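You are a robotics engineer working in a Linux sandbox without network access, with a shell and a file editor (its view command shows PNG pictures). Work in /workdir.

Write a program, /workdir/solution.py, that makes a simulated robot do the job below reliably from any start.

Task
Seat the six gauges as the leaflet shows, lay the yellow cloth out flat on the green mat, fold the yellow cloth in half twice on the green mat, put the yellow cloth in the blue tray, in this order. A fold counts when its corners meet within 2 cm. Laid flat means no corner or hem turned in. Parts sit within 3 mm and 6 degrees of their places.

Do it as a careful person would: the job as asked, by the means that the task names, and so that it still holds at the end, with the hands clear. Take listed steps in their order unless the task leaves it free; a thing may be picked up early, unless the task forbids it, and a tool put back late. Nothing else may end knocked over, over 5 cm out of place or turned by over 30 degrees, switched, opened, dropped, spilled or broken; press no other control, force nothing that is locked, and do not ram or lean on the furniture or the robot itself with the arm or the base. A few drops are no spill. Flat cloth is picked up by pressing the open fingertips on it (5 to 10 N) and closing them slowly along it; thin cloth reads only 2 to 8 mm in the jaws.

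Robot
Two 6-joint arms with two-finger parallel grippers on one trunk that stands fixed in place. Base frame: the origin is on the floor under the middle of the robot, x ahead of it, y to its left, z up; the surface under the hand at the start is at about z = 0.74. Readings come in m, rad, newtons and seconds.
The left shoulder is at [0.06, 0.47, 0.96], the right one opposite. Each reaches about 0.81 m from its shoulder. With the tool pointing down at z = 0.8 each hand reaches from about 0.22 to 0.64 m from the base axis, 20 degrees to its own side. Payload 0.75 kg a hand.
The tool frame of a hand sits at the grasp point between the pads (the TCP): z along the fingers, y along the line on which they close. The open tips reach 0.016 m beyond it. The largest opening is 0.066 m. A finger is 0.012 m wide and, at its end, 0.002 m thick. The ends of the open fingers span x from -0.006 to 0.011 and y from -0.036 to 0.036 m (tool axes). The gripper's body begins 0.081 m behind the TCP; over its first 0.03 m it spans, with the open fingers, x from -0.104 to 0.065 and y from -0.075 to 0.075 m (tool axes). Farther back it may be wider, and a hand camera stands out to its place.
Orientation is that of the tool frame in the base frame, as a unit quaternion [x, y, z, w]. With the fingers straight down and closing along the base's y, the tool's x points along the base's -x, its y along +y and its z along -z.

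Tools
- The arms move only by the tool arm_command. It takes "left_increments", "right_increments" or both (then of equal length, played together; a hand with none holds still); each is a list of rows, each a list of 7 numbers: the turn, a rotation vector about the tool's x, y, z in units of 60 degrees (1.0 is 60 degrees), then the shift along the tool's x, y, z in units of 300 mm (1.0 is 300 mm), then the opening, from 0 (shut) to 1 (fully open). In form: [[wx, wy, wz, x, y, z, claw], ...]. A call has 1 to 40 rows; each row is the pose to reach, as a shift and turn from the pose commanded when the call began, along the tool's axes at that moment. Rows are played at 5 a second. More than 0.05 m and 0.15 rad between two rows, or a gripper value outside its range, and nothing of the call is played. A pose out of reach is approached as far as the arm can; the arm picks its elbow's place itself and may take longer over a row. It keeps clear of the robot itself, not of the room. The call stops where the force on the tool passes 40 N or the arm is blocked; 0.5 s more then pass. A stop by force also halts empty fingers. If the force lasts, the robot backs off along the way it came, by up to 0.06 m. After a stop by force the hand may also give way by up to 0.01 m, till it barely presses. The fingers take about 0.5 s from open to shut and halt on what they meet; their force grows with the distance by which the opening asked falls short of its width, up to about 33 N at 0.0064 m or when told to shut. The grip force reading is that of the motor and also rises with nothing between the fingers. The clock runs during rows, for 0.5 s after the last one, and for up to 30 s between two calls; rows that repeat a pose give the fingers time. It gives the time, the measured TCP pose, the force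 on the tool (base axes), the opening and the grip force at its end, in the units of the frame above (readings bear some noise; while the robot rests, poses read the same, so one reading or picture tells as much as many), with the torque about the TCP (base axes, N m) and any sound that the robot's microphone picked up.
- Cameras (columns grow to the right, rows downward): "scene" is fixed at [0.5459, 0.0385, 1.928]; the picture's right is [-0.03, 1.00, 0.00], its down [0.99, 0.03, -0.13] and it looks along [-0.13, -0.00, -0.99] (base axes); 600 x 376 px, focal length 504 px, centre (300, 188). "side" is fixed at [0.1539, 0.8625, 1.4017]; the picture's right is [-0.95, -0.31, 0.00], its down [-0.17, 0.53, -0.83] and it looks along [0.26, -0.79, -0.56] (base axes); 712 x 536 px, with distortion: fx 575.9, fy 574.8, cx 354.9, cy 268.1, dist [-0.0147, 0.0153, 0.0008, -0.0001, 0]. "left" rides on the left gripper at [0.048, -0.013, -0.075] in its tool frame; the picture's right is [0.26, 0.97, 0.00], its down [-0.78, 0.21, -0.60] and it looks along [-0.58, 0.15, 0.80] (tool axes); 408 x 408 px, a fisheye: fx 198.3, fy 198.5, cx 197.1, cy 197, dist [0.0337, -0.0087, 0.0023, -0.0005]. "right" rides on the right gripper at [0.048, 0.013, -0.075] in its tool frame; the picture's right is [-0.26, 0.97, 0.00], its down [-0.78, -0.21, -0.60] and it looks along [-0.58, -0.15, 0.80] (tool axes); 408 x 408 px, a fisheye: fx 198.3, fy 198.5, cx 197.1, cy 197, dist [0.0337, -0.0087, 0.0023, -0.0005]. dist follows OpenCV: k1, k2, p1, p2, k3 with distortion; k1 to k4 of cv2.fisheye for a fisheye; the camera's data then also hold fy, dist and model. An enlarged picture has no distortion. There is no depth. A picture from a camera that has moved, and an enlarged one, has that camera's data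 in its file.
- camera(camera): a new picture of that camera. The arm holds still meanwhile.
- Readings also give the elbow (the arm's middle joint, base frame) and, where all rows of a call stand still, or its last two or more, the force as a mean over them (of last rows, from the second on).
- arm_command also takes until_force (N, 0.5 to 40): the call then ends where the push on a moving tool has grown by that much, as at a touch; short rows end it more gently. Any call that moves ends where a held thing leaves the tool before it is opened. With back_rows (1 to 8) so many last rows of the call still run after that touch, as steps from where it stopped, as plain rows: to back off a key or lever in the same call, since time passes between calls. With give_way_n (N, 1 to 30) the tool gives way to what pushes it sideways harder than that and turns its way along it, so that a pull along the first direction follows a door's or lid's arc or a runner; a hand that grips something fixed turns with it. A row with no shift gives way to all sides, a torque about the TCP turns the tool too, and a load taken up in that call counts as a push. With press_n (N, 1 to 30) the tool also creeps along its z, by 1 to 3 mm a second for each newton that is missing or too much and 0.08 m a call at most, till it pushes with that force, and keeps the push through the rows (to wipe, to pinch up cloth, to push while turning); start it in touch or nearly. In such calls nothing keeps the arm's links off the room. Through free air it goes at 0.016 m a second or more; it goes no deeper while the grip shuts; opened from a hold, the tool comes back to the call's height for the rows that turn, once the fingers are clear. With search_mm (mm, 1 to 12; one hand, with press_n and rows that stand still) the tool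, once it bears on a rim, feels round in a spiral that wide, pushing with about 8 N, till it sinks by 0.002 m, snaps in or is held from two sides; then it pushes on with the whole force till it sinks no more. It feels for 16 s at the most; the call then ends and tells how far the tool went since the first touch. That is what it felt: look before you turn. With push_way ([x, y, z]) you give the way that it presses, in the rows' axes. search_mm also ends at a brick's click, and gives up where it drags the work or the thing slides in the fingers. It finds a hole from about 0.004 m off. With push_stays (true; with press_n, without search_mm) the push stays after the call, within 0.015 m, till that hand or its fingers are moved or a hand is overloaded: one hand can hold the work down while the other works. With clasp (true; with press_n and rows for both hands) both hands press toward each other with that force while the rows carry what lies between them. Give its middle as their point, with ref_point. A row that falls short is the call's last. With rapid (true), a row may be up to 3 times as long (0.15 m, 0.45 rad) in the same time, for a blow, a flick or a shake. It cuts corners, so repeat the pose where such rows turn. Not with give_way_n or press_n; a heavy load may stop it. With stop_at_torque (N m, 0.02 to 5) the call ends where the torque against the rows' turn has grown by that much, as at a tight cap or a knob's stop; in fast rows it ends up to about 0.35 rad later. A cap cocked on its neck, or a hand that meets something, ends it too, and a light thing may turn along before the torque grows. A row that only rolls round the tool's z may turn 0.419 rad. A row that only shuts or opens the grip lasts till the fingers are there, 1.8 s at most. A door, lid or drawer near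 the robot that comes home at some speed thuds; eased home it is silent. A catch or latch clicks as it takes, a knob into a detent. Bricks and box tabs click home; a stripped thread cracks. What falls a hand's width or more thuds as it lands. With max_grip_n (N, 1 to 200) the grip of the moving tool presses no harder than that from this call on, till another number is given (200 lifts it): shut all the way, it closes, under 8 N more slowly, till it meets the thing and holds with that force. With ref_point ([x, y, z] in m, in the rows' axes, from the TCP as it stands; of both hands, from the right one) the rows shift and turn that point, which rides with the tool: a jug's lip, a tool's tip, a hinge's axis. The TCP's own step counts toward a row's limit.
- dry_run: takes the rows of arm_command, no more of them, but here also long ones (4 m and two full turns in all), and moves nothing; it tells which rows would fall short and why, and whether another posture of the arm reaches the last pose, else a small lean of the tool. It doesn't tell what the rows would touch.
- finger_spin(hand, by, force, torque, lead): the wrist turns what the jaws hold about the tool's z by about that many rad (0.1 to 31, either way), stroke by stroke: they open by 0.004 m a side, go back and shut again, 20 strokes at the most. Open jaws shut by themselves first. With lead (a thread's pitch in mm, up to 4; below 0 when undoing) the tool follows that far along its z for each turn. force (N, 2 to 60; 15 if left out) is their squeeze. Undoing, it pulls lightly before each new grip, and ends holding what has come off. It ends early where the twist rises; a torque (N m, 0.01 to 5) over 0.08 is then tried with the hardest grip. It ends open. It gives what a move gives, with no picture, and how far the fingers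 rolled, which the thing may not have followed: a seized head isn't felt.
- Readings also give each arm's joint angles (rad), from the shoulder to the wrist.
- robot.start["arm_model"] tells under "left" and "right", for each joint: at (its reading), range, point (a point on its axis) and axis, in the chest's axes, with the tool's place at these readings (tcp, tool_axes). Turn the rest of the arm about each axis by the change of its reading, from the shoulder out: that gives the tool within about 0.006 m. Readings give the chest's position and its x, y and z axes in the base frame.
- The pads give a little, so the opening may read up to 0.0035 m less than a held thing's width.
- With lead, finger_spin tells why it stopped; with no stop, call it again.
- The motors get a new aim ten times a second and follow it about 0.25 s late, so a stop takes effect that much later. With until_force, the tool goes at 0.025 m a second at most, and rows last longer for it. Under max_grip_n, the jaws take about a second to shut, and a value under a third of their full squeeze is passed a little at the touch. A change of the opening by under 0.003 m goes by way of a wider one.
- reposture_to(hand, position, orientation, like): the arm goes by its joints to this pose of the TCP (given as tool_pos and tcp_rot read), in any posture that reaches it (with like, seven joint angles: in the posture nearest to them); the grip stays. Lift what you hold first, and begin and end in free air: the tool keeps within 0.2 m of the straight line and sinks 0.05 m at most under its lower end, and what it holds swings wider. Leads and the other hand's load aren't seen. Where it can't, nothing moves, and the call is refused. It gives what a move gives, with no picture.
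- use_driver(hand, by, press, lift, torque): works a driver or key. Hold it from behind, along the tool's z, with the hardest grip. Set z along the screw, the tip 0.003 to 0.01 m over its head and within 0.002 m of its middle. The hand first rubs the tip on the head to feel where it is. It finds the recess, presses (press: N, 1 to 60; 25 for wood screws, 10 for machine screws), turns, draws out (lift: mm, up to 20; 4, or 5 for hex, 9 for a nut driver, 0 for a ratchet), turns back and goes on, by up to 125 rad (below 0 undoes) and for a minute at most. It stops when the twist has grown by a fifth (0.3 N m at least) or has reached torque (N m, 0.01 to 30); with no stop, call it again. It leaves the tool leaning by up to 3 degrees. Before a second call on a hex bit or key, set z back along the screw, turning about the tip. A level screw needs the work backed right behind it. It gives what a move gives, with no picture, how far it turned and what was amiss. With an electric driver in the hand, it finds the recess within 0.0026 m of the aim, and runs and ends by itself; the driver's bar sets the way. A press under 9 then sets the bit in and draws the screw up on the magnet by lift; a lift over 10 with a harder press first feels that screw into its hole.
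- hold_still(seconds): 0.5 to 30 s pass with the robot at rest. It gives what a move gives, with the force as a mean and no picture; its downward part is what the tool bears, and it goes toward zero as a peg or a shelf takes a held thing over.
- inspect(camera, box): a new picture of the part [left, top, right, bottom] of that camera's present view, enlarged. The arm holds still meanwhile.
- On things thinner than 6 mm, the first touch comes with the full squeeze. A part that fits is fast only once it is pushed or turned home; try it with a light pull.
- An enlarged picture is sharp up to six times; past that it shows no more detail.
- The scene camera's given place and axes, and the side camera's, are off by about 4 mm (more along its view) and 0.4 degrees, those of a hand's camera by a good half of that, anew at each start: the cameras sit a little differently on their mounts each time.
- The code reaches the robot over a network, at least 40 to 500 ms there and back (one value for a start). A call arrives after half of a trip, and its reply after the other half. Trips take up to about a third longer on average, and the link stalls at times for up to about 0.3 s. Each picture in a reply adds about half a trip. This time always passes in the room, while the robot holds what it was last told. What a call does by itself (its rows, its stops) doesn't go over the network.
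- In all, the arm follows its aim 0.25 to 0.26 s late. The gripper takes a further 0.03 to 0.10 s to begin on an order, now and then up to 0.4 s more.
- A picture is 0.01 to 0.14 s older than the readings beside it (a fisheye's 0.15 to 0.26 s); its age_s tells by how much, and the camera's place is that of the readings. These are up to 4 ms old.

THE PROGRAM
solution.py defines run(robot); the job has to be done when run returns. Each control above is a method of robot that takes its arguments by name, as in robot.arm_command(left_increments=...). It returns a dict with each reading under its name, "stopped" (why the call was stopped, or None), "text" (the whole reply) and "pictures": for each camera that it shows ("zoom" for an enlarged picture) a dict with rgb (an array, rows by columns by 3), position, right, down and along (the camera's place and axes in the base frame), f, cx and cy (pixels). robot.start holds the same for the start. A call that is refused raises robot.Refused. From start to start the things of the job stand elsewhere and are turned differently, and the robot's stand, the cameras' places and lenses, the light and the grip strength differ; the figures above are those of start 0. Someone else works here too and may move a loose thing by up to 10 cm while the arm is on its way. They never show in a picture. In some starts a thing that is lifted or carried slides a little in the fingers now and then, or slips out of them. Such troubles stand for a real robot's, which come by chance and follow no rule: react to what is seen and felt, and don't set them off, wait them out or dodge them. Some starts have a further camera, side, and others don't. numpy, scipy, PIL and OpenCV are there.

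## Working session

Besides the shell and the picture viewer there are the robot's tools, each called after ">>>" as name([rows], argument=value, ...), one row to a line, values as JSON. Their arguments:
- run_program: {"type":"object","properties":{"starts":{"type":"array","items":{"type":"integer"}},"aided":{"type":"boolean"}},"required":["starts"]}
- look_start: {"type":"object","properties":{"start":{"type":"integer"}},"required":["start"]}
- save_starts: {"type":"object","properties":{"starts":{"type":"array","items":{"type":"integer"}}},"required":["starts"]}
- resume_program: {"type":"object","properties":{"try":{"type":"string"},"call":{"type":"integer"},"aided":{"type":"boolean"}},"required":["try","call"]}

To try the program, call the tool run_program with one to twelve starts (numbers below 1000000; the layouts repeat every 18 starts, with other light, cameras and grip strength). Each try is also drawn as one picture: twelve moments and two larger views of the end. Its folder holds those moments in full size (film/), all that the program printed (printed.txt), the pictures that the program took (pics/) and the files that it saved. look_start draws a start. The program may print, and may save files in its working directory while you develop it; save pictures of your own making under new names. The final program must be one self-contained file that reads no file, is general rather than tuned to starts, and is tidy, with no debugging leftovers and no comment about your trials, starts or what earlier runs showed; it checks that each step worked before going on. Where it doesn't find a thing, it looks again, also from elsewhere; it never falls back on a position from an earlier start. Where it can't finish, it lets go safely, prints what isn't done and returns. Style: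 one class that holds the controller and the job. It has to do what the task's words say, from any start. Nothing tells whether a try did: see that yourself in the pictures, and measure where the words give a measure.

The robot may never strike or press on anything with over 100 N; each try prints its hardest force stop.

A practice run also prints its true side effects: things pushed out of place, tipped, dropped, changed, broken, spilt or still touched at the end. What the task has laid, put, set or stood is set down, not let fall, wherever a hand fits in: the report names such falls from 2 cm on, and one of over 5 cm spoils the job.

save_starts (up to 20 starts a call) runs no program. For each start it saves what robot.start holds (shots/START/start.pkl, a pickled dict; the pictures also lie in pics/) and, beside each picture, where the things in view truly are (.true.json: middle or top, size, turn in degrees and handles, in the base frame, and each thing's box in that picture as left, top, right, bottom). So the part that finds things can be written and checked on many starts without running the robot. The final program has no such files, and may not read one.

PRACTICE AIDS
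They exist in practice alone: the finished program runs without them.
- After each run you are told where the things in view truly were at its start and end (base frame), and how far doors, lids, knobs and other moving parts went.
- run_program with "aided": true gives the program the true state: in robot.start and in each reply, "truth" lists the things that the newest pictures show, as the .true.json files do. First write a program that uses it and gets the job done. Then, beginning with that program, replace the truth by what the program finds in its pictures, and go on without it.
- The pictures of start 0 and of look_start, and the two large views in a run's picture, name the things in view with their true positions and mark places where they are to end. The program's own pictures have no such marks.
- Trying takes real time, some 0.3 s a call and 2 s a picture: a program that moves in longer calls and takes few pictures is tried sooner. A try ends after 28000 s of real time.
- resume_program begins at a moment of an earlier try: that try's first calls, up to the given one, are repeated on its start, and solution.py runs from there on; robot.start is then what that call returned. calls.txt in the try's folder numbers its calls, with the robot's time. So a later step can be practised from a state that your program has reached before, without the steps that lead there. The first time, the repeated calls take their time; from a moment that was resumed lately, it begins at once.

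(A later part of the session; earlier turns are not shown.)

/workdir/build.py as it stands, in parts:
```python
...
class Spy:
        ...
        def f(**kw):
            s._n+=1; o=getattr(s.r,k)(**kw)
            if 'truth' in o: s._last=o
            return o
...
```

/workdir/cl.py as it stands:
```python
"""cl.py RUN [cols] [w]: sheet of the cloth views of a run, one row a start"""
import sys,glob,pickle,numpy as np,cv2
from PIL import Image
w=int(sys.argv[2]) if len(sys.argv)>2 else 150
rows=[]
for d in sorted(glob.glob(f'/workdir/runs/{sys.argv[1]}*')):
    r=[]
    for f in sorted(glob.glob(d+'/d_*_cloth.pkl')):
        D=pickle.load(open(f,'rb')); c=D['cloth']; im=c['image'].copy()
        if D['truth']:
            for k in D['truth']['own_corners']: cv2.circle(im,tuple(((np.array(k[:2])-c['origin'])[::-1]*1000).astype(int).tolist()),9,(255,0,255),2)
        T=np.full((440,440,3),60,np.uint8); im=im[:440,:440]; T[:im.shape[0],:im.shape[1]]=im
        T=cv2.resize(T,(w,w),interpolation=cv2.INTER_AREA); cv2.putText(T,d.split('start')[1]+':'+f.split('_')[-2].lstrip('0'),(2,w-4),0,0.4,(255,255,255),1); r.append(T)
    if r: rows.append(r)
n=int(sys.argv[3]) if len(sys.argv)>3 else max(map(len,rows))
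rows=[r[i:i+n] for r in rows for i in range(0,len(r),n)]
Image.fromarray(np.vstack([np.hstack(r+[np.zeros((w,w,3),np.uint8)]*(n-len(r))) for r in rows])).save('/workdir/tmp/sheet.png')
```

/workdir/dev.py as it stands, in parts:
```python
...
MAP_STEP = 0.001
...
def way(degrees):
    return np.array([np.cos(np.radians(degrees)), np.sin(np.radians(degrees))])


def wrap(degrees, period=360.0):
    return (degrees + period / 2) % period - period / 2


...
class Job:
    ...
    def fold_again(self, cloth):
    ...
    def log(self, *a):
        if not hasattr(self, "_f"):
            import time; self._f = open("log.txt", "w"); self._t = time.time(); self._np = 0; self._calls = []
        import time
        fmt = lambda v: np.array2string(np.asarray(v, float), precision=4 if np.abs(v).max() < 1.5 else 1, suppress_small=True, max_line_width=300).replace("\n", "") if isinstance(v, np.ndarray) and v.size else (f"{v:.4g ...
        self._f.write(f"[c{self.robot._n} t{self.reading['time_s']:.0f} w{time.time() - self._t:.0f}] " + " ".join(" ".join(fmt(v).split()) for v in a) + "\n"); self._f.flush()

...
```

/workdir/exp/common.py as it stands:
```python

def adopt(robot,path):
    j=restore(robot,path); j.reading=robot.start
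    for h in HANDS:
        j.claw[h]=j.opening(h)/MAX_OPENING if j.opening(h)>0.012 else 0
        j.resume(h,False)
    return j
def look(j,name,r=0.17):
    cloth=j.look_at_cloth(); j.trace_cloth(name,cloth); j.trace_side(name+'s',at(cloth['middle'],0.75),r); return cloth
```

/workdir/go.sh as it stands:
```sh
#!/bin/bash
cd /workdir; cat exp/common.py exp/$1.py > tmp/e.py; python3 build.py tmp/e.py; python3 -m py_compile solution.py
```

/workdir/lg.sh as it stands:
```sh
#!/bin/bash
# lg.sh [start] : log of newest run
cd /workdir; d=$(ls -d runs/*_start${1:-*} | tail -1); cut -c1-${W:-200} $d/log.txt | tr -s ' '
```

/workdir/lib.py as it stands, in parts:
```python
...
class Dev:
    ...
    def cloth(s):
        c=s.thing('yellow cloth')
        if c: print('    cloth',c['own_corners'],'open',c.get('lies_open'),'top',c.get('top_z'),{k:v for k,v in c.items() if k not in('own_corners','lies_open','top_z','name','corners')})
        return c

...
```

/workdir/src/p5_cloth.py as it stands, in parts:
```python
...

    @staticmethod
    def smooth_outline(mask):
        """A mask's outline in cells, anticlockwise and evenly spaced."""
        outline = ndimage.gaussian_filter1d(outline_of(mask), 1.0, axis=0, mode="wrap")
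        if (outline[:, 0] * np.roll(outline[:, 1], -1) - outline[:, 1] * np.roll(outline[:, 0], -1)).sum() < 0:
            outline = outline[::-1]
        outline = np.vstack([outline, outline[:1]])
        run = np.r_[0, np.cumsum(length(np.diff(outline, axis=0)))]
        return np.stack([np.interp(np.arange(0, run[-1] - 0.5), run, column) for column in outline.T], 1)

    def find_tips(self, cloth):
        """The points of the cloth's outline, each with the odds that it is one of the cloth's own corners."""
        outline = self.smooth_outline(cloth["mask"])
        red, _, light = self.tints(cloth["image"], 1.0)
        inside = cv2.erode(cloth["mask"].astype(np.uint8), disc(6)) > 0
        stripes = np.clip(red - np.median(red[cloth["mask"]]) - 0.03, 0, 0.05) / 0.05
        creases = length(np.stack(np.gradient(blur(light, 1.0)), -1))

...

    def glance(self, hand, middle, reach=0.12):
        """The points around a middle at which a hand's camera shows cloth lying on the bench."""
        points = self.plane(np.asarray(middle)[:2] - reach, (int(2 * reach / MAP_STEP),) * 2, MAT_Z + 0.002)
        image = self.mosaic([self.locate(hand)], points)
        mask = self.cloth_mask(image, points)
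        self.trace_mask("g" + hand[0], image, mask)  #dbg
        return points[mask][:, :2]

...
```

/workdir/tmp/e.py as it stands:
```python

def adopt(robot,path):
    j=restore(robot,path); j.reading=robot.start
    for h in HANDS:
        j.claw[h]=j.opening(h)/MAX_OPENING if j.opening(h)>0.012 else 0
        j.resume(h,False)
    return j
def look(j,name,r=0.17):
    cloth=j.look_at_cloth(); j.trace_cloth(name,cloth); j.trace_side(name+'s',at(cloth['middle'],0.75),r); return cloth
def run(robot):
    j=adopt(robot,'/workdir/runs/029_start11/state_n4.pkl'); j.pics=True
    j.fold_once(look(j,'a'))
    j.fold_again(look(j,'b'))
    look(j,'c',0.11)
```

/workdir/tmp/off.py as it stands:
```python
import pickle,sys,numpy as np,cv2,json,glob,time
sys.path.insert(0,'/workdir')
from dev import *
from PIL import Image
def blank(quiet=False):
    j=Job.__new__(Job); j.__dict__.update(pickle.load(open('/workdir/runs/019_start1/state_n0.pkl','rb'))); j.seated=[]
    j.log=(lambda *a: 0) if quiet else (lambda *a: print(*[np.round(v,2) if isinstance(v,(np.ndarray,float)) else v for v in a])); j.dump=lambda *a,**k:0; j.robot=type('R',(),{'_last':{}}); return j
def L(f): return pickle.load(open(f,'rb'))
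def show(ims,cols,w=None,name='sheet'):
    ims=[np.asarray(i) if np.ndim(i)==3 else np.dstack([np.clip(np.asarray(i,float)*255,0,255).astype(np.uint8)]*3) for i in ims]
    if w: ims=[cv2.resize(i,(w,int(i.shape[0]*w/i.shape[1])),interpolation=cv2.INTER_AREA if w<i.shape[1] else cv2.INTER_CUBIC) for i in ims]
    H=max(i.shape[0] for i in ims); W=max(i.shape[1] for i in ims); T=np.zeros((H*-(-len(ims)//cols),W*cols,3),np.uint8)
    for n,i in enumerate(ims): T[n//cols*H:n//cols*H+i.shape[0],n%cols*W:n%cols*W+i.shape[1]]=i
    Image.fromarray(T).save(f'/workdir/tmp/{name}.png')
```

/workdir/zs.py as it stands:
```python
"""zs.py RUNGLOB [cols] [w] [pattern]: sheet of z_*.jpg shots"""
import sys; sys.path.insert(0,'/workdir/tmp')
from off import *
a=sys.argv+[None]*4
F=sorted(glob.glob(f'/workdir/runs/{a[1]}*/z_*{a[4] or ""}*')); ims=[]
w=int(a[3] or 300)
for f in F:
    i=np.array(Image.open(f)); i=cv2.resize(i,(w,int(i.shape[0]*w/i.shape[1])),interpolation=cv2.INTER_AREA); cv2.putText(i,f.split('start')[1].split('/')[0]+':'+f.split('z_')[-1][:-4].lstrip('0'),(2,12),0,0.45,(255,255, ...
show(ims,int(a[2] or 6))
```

>>> resume_program(try="029_start11", call=124, aided=true)

```text
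start 11: the program crashed; ended at 245 s after 38 calls; force stops 0; side effects: gauge cloth is still touched; picture: runs/046_start11/film.png
truly, at the start (base frame, m): green plug gauge middle [0.415, 0.409, 0.778], turned 58.0 degrees; orange plug gauge middle [0.345, 0.155, 0.778], turned -159.0 degrees; blue plug gauge middle [0.331, 0.231, 0.778], turned 63.0 degrees; black plug gauge middle [0.43, 0.14, 0.778], turned 1.0 degrees; small ring gauge middle [0.335, 0.406, 0.748], turned -140.0 degrees; large ring gauge middle [0.422, 0.241, 0.75], turned 90.0 degrees; yellow cloth middle [0.362, -0.429, 0.763], its own corners [[0.284, -0.436, 0.756], [0.348, -0.496, 0.742], [0.31, -0.474, 0.768], [0.378, -0.315, 0.741]], 20% lying open; green mat top [0.461, -0.08, 0.743], turned 90.0 degrees; cloth tray top [0.586, -0.415, 0.744], turned -90.0 degrees; gauge stand middle [0.536, 0.255, 0.762], turned -90.0 degrees; blue tray middle [0.586, -0.415, 0.755], turned -90.0 degrees
truly, at the end (base frame, m): green plug gauge middle [0.415, 0.409, 0.778], turned 58.0 degrees; orange plug gauge middle [0.345, 0.155, 0.778], turned -159.0 degrees; blue plug gauge middle [0.331, 0.231, 0.778], turned 63.0 degrees; black plug gauge middle [0.43, 0.14, 0.778], turned 0.0 degrees; small ring gauge middle [0.335, 0.406, 0.748], turned -140.0 degrees; large ring gauge middle [0.422, 0.241, 0.75], turned 90.0 degrees; yellow cloth middle [0.449, -0.08, 0.748], its own corners [[0.387, 0.065, 0.763], [0.374, 0.041, 0.752], [0.594, -0.127, 0.744], [0.596, -0.142, 0.762]], 48% lying open; green mat top [0.461, -0.08, 0.743], turned 90.0 degrees; cloth tray top [0.586, -0.415, 0.744], turned -90.0 degrees; gauge stand middle [0.536, 0.255, 0.762], turned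 -90.0 degrees; leaflet middle [0.802, -0.054, 0.873], turned -95.0 degrees
Traceback (most recent call last):
  File "solution.py", line 1582, in run
    j.fold_again(look(j,'b'))
    ~~~~~~~~~~~~^^^^^^^^^^^^^
  File "solution.py", line 1479, in fold_again
    self.fold(poses, hem, 0, CLOTH_SIDE / 2, 0.018, 0.757)
    ~~~~~~~~~^^^^^^^^^^^^^^^^^^^^^^^^^^^^^^^^^^^^^^^^^^^^^
  File "solution.py", line 1416, in fold
    self.pinch(poses)
    ~~~~~~~~~~^^^^^^^
  File "solution.py", line 1373, in pinch
    self.check_hold(*poses)
    ~~~~~~~~~~~~~~~^^^^^^^^
  File "solution.py", line 1378, in check_hold
    raise Trouble(f"the {hand} hand does not hold the cloth")
<run_path>.Trouble: the left hand does not hold the cloth
```

```bash
cd /workdir && W=170 ./lg.sh | grep -v "locate\|dump\|tray\|STATE\| mv " ; grep -h "reach\|stop" runs/046*/log.txt | cut -c1-300; tail -3 runs/046*/printed.txt; python3 zs.py 046 7 230
```

```text
[c3 t199 w1] CLOTH a area 0.9545 rect [296.6 299.3] -1 mid [0.0309 0.0038]
[c3 t199 w1] TRUE 0.97 0.759 gaps [273. 407. 293. 279. 386. 277.] z [14. 1. 1. 16.]
[c4 t199 w2] half 0.001 0.05579
[c4 t199 w2] half 0.003 0.05791
[c14 t217 w24] PINCH 3.0mm 2.5N 2.7mm 4.5N
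[c25 t232 w45] CLOTH b area 0.4833 rect [150.7 306.2] -45 mid [-0.0127 0.0022]
[c25 t232 w45] TRUE 0.5 0.768 gaps [ 30. 284. 296. 280. 292. 23.] z [17. 6. 1. 18.]
[c26 t232 w46] gap 0.06172
[c36 t245 w66] PINCH 0.0mm 15.8N 2.3mm 20.4N
  File "solution.py", line 1378, in check_hold
    raise Trouble(f"the {hand} hand does not hold the cloth")
<run_path>.Trouble: the left hand does not hold the cloth
```

View /workdir/tmp/sheet.png

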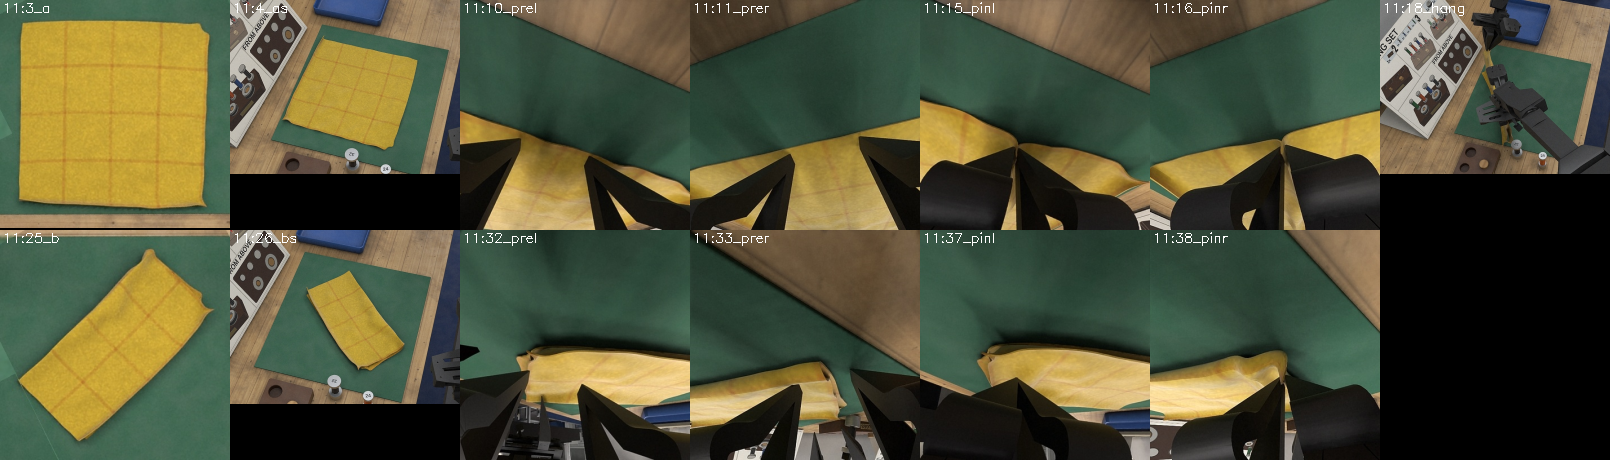

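```bash
cd /workdir && python3 - <<'E'
s=open('src/p5_cloth.py').read()
i=s.index('    @staticmethod\n    def corners_of'); k=s.index('    def glance')
s=s[:i]+'''    @staticmethod
    def corners_of(cloth, yaw):
        """Where the straight sides of an oblong cloth meet, seen along about this heading:
        near left, near right, far right, far left."""
        outline = cloth["outline"]
        yaw += wrap(cv2.minAreaRect((outline / MAP_STEP).astype(np.float32))[2] - yaw, 90)
        ends = [np.argmax(outline @ way(yaw + angle)) for angle in (45, 135, 225, 315, 45)]
        lines = []
        for first, last in zip(ends, ends[1:]):
            side = np.roll(outline, -first, 0)[:max(4, (last - first) % len(outline))]
            side = side[len(side) // 10:len(side) - len(side) // 10]
            dx, dy, x, y = cv2.fitLine(side.astype(np.float32), cv2.DIST_L1, 0, 1e-4, 1e-3).ravel()
            lines.append(np.cross([x, y, 1], [x + dx, y + dy, 1]))
        corners = np.cross(lines, np.roll(lines, -1, 0))
        return corners[:, :2] / (corners[:, 2:] + 1e-9)

'''+s[k:]
open('src/p5_cloth.py','w').write(s)
E
cat > exp/e23.py <<'E'
def run(robot):
    j=adopt(robot,'/workdir/runs/046_start11/state_b.pkl'); j.pics=True
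    c=look(j,'b'); j.log(j.corners_of(c,-45))
    j.fold_again(c)
    look(j,'c',0.11)
E
./go.sh e23; sed -n 146,152p runs/046_start11/calls.txt | cut -c1-100
```

```text
146 231.6 s arm_command
147 231.7 s camera
148 231.8 s inspect
149 232.0 s inspect
150 232.2 s inspect
151 236.1 s arm_command
152 236.2 s camera
```

>>> resume_program(try="046_start11", call=149, aided=true)

```text
start 11: the program crashed; ended at 246 s after 16 calls; force stops 0; side effects: gauge cloth is still touched; picture: runs/047_start11/film.png
truly, at the start (base frame, m): green plug gauge middle [0.415, 0.409, 0.778], turned 58.0 degrees; orange plug gauge middle [0.345, 0.155, 0.778], turned -159.0 degrees; blue plug gauge middle [0.331, 0.231, 0.778], turned 63.0 degrees; black plug gauge middle [0.43, 0.14, 0.778], turned 1.0 degrees; small ring gauge middle [0.335, 0.406, 0.748], turned -140.0 degrees; large ring gauge middle [0.422, 0.241, 0.75], turned 90.0 degrees; yellow cloth middle [0.362, -0.429, 0.763], its own corners [[0.284, -0.436, 0.756], [0.348, -0.496, 0.742], [0.31, -0.474, 0.768], [0.378, -0.315, 0.741]], 20% lying open; green mat top [0.461, -0.08, 0.743], turned 90.0 degrees; cloth tray top [0.586, -0.415, 0.744], turned -90.0 degrees; gauge stand middle [0.536, 0.255, 0.762], turned -90.0 degrees; blue tray middle [0.586, -0.415, 0.755], turned -90.0 degrees
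truly, at the end (base frame, m): green plug gauge middle [0.415, 0.409, 0.778], turned 58.0 degrees; orange plug gauge middle [0.345, 0.155, 0.778], turned -159.0 degrees; blue plug gauge middle [0.331, 0.231, 0.778], turned 63.0 degrees; black plug gauge middle [0.43, 0.14, 0.778], turned -1.0 degrees; small ring gauge middle [0.335, 0.406, 0.748], turned -140.0 degrees; large ring gauge middle [0.422, 0.241, 0.75], turned 90.0 degrees; yellow cloth middle [0.449, -0.081, 0.748], its own corners [[0.386, 0.065, 0.761], [0.371, 0.038, 0.752], [0.594, -0.127, 0.744], [0.596, -0.142, 0.761]], 47% lying open; green mat top [0.461, -0.08, 0.743], turned 90.0 degrees; cloth tray top [0.586, -0.415, 0.744], turned -90.0 degrees; gauge stand middle [0.536, 0.255, 0.762], turned -90.0 degrees; leaflet middle [0.802, -0.054, 0.873], turned -95.0 degrees; knurled spindle nut middle [0.506, 0.49, 0.749], turned -90.0 degrees
Traceback (most recent call last):
  File "solution.py", line 1591, in run
    j.fold_again(c)
    ~~~~~~~~~~~~^^^
  File "solution.py", line 1488, in fold_again
    self.fold(poses, hem, 0, CLOTH_SIDE / 2, 0.018, 0.757)
    ~~~~~~~~~^^^^^^^^^^^^^^^^^^^^^^^^^^^^^^^^^^^^^^^^^^^^^
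  File "solution.py", line 1425, in fold
    self.pinch(poses)
    ~~~~~~~~~~^^^^^^^
  File "solution.py", line 1382, in pinch
    self.check_hold(*poses)
    ~~~~~~~~~~~~~~~^^^^^^^^
  File "solution.py", line 1387, in check_hold
    raise Trouble(f"the {hand} hand does not hold the cloth")
<run_path>.Trouble: the left hand does not hold the cloth
```

```bash
cd /workdir && W=170 ./lg.sh | grep -v "locate\|dump\|tray\|STATE\| mv " ; grep -h "reach\|stop" runs/047*/log.txt | cut -c1-300; tail -1 runs/047*/printed.txt; python3 zs.py 047 6 270
```

```text
[c3 t232 w1] CLOTH b area 0.4835 rect [150.7 306.2] -45 mid [-0.0127 0.0021]
[c3 t232 w1] TRUE 0.5 0.768 gaps [ 30. 284. 296. 280. 292. 23.] z [17. 6. 1. 18.]
[c4 t232 w2] [[ 0.3903 0.0881] [ 0.2943 -0.0247] [ 0.5019 -0.2341] [ 0.6032 -0.1329]]
[c4 t232 w2] gap 0.06945
[c14 t245 w23] PINCH 0.0mm 15.9N 2.7mm 8.4N
<run_path>.Trouble: the left hand does not hold the cloth
```

View /workdir/tmp/sheet.png

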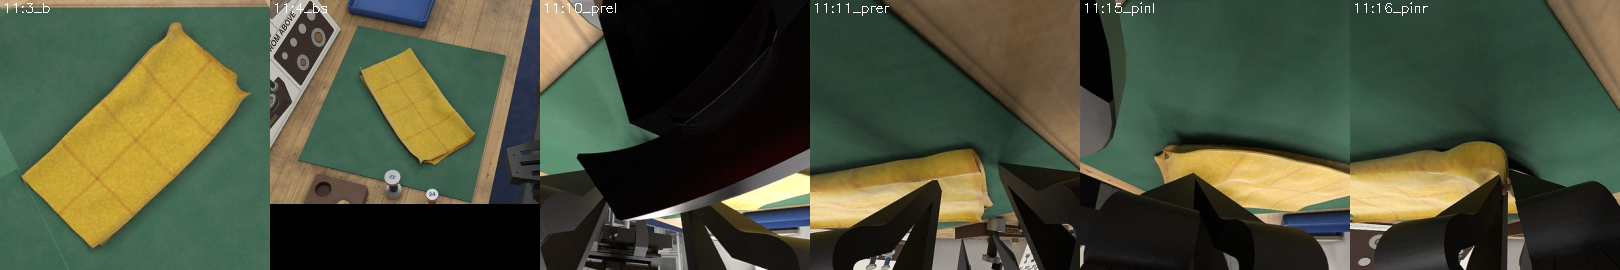

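```bash
cd /workdir && cat fitc.py; ls runs/*/d_*_cloth.pkl | wc -l; python3 cl.py 029 110 10
```

```text
import sys,glob,pickle,os; sys.path.insert(0,'/workdir')
from dev import *
j=Job.__new__(Job); X=[];Y=[];I=[]
for f in sorted(glob.glob('runs/*/d_*_cloth.pkl')):
    D=pickle.load(open(f,'rb'))
    if not D['truth'] or '019_start5' in f and int(f.split('_')[-2])>70: continue
    k=np.array(D['truth']['own_corners'])
    for t in j.find_tips(D['cloth']):
        d=length(k[:,:2]-t['at']).min()
        if d<0.012 or d>0.03: X.append(t['features']); Y.append(d<0.012); I.append((f,t['at'],D['truth']['lies_open']))
X=np.array(X);Y=np.array(Y,float)
w=optimize.minimize(lambda w:(np.logaddexp(0,X@w)-Y*(X@w)).sum()+0.15*(w[:-1]**2).sum(),np.zeros(X.shape[1])).x
p=1/(1+np.exp(-X@w)); print(len(Y),Y.sum(),w.round(2).tolist(),'loss',(np.logaddexp(0,X@w)-Y*(X@w)).mean().round(3))
for lo,hi in((0,.05),(.05,.2),(.2,.4),(.4,.6),(.6,.8),(.8,.9),(.9,1)): s=(p>=lo)&(p<hi); print(lo,hi,s.sum(),Y[s].sum())
pickle.dump((X,Y,I,p),open('tmp/fitc.pkl','wb'))
156
```

View /workdir/tmp/sheet.png

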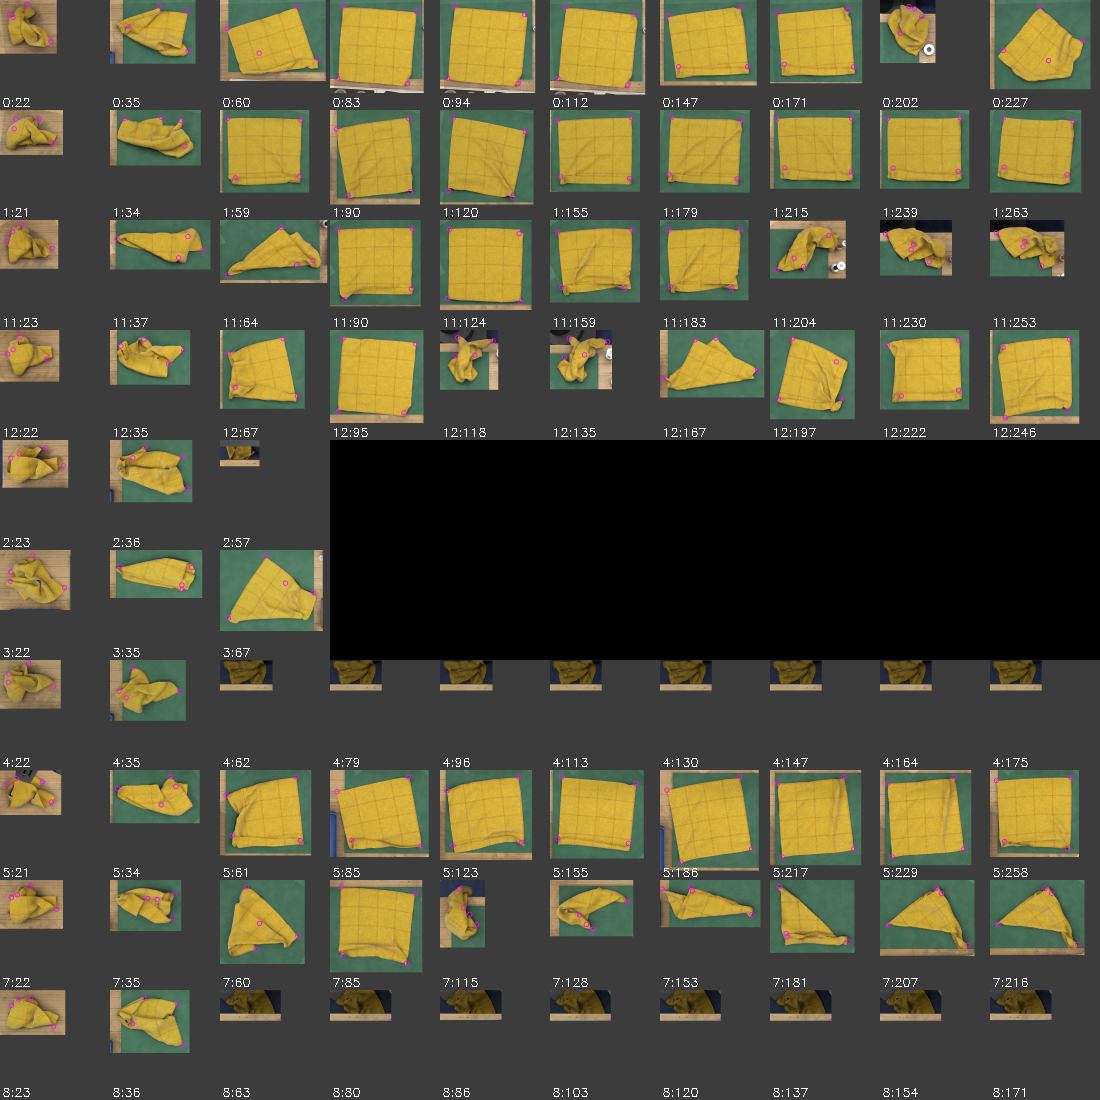

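```bash
cd /workdir && python3 - <<'E'
s=open('fitc.py').read()
s=s.replace("if not D['truth'] or '019_start5' in f and int(f.split('_')[-2])>70: continue","if not D['truth'] or D['truth']['top_z']<0.74 or min(c[2] for c in D['truth']['own_corners'])<0.73 or '019_start5' in f and int(f.split('_')[-2])>70 or 30<=int(f[5:8])<=47: continue")
open('fitc.py','w').write(s)
E
python3 build.py; python3 fitc.py
```

```text
574 244.0 [1.23, -0.45, -0.52, 0.09, -0.1, -0.94, -0.73, -0.28] loss 0.462
0 0.05 51 7.0
0.05 0.2 143 14.0
0.2 0.4 90 26.0
0.4 0.6 108 42.0
0.6 0.8 80 57.0
0.8 0.9 53 50.0
0.9 1 49 48.0
```

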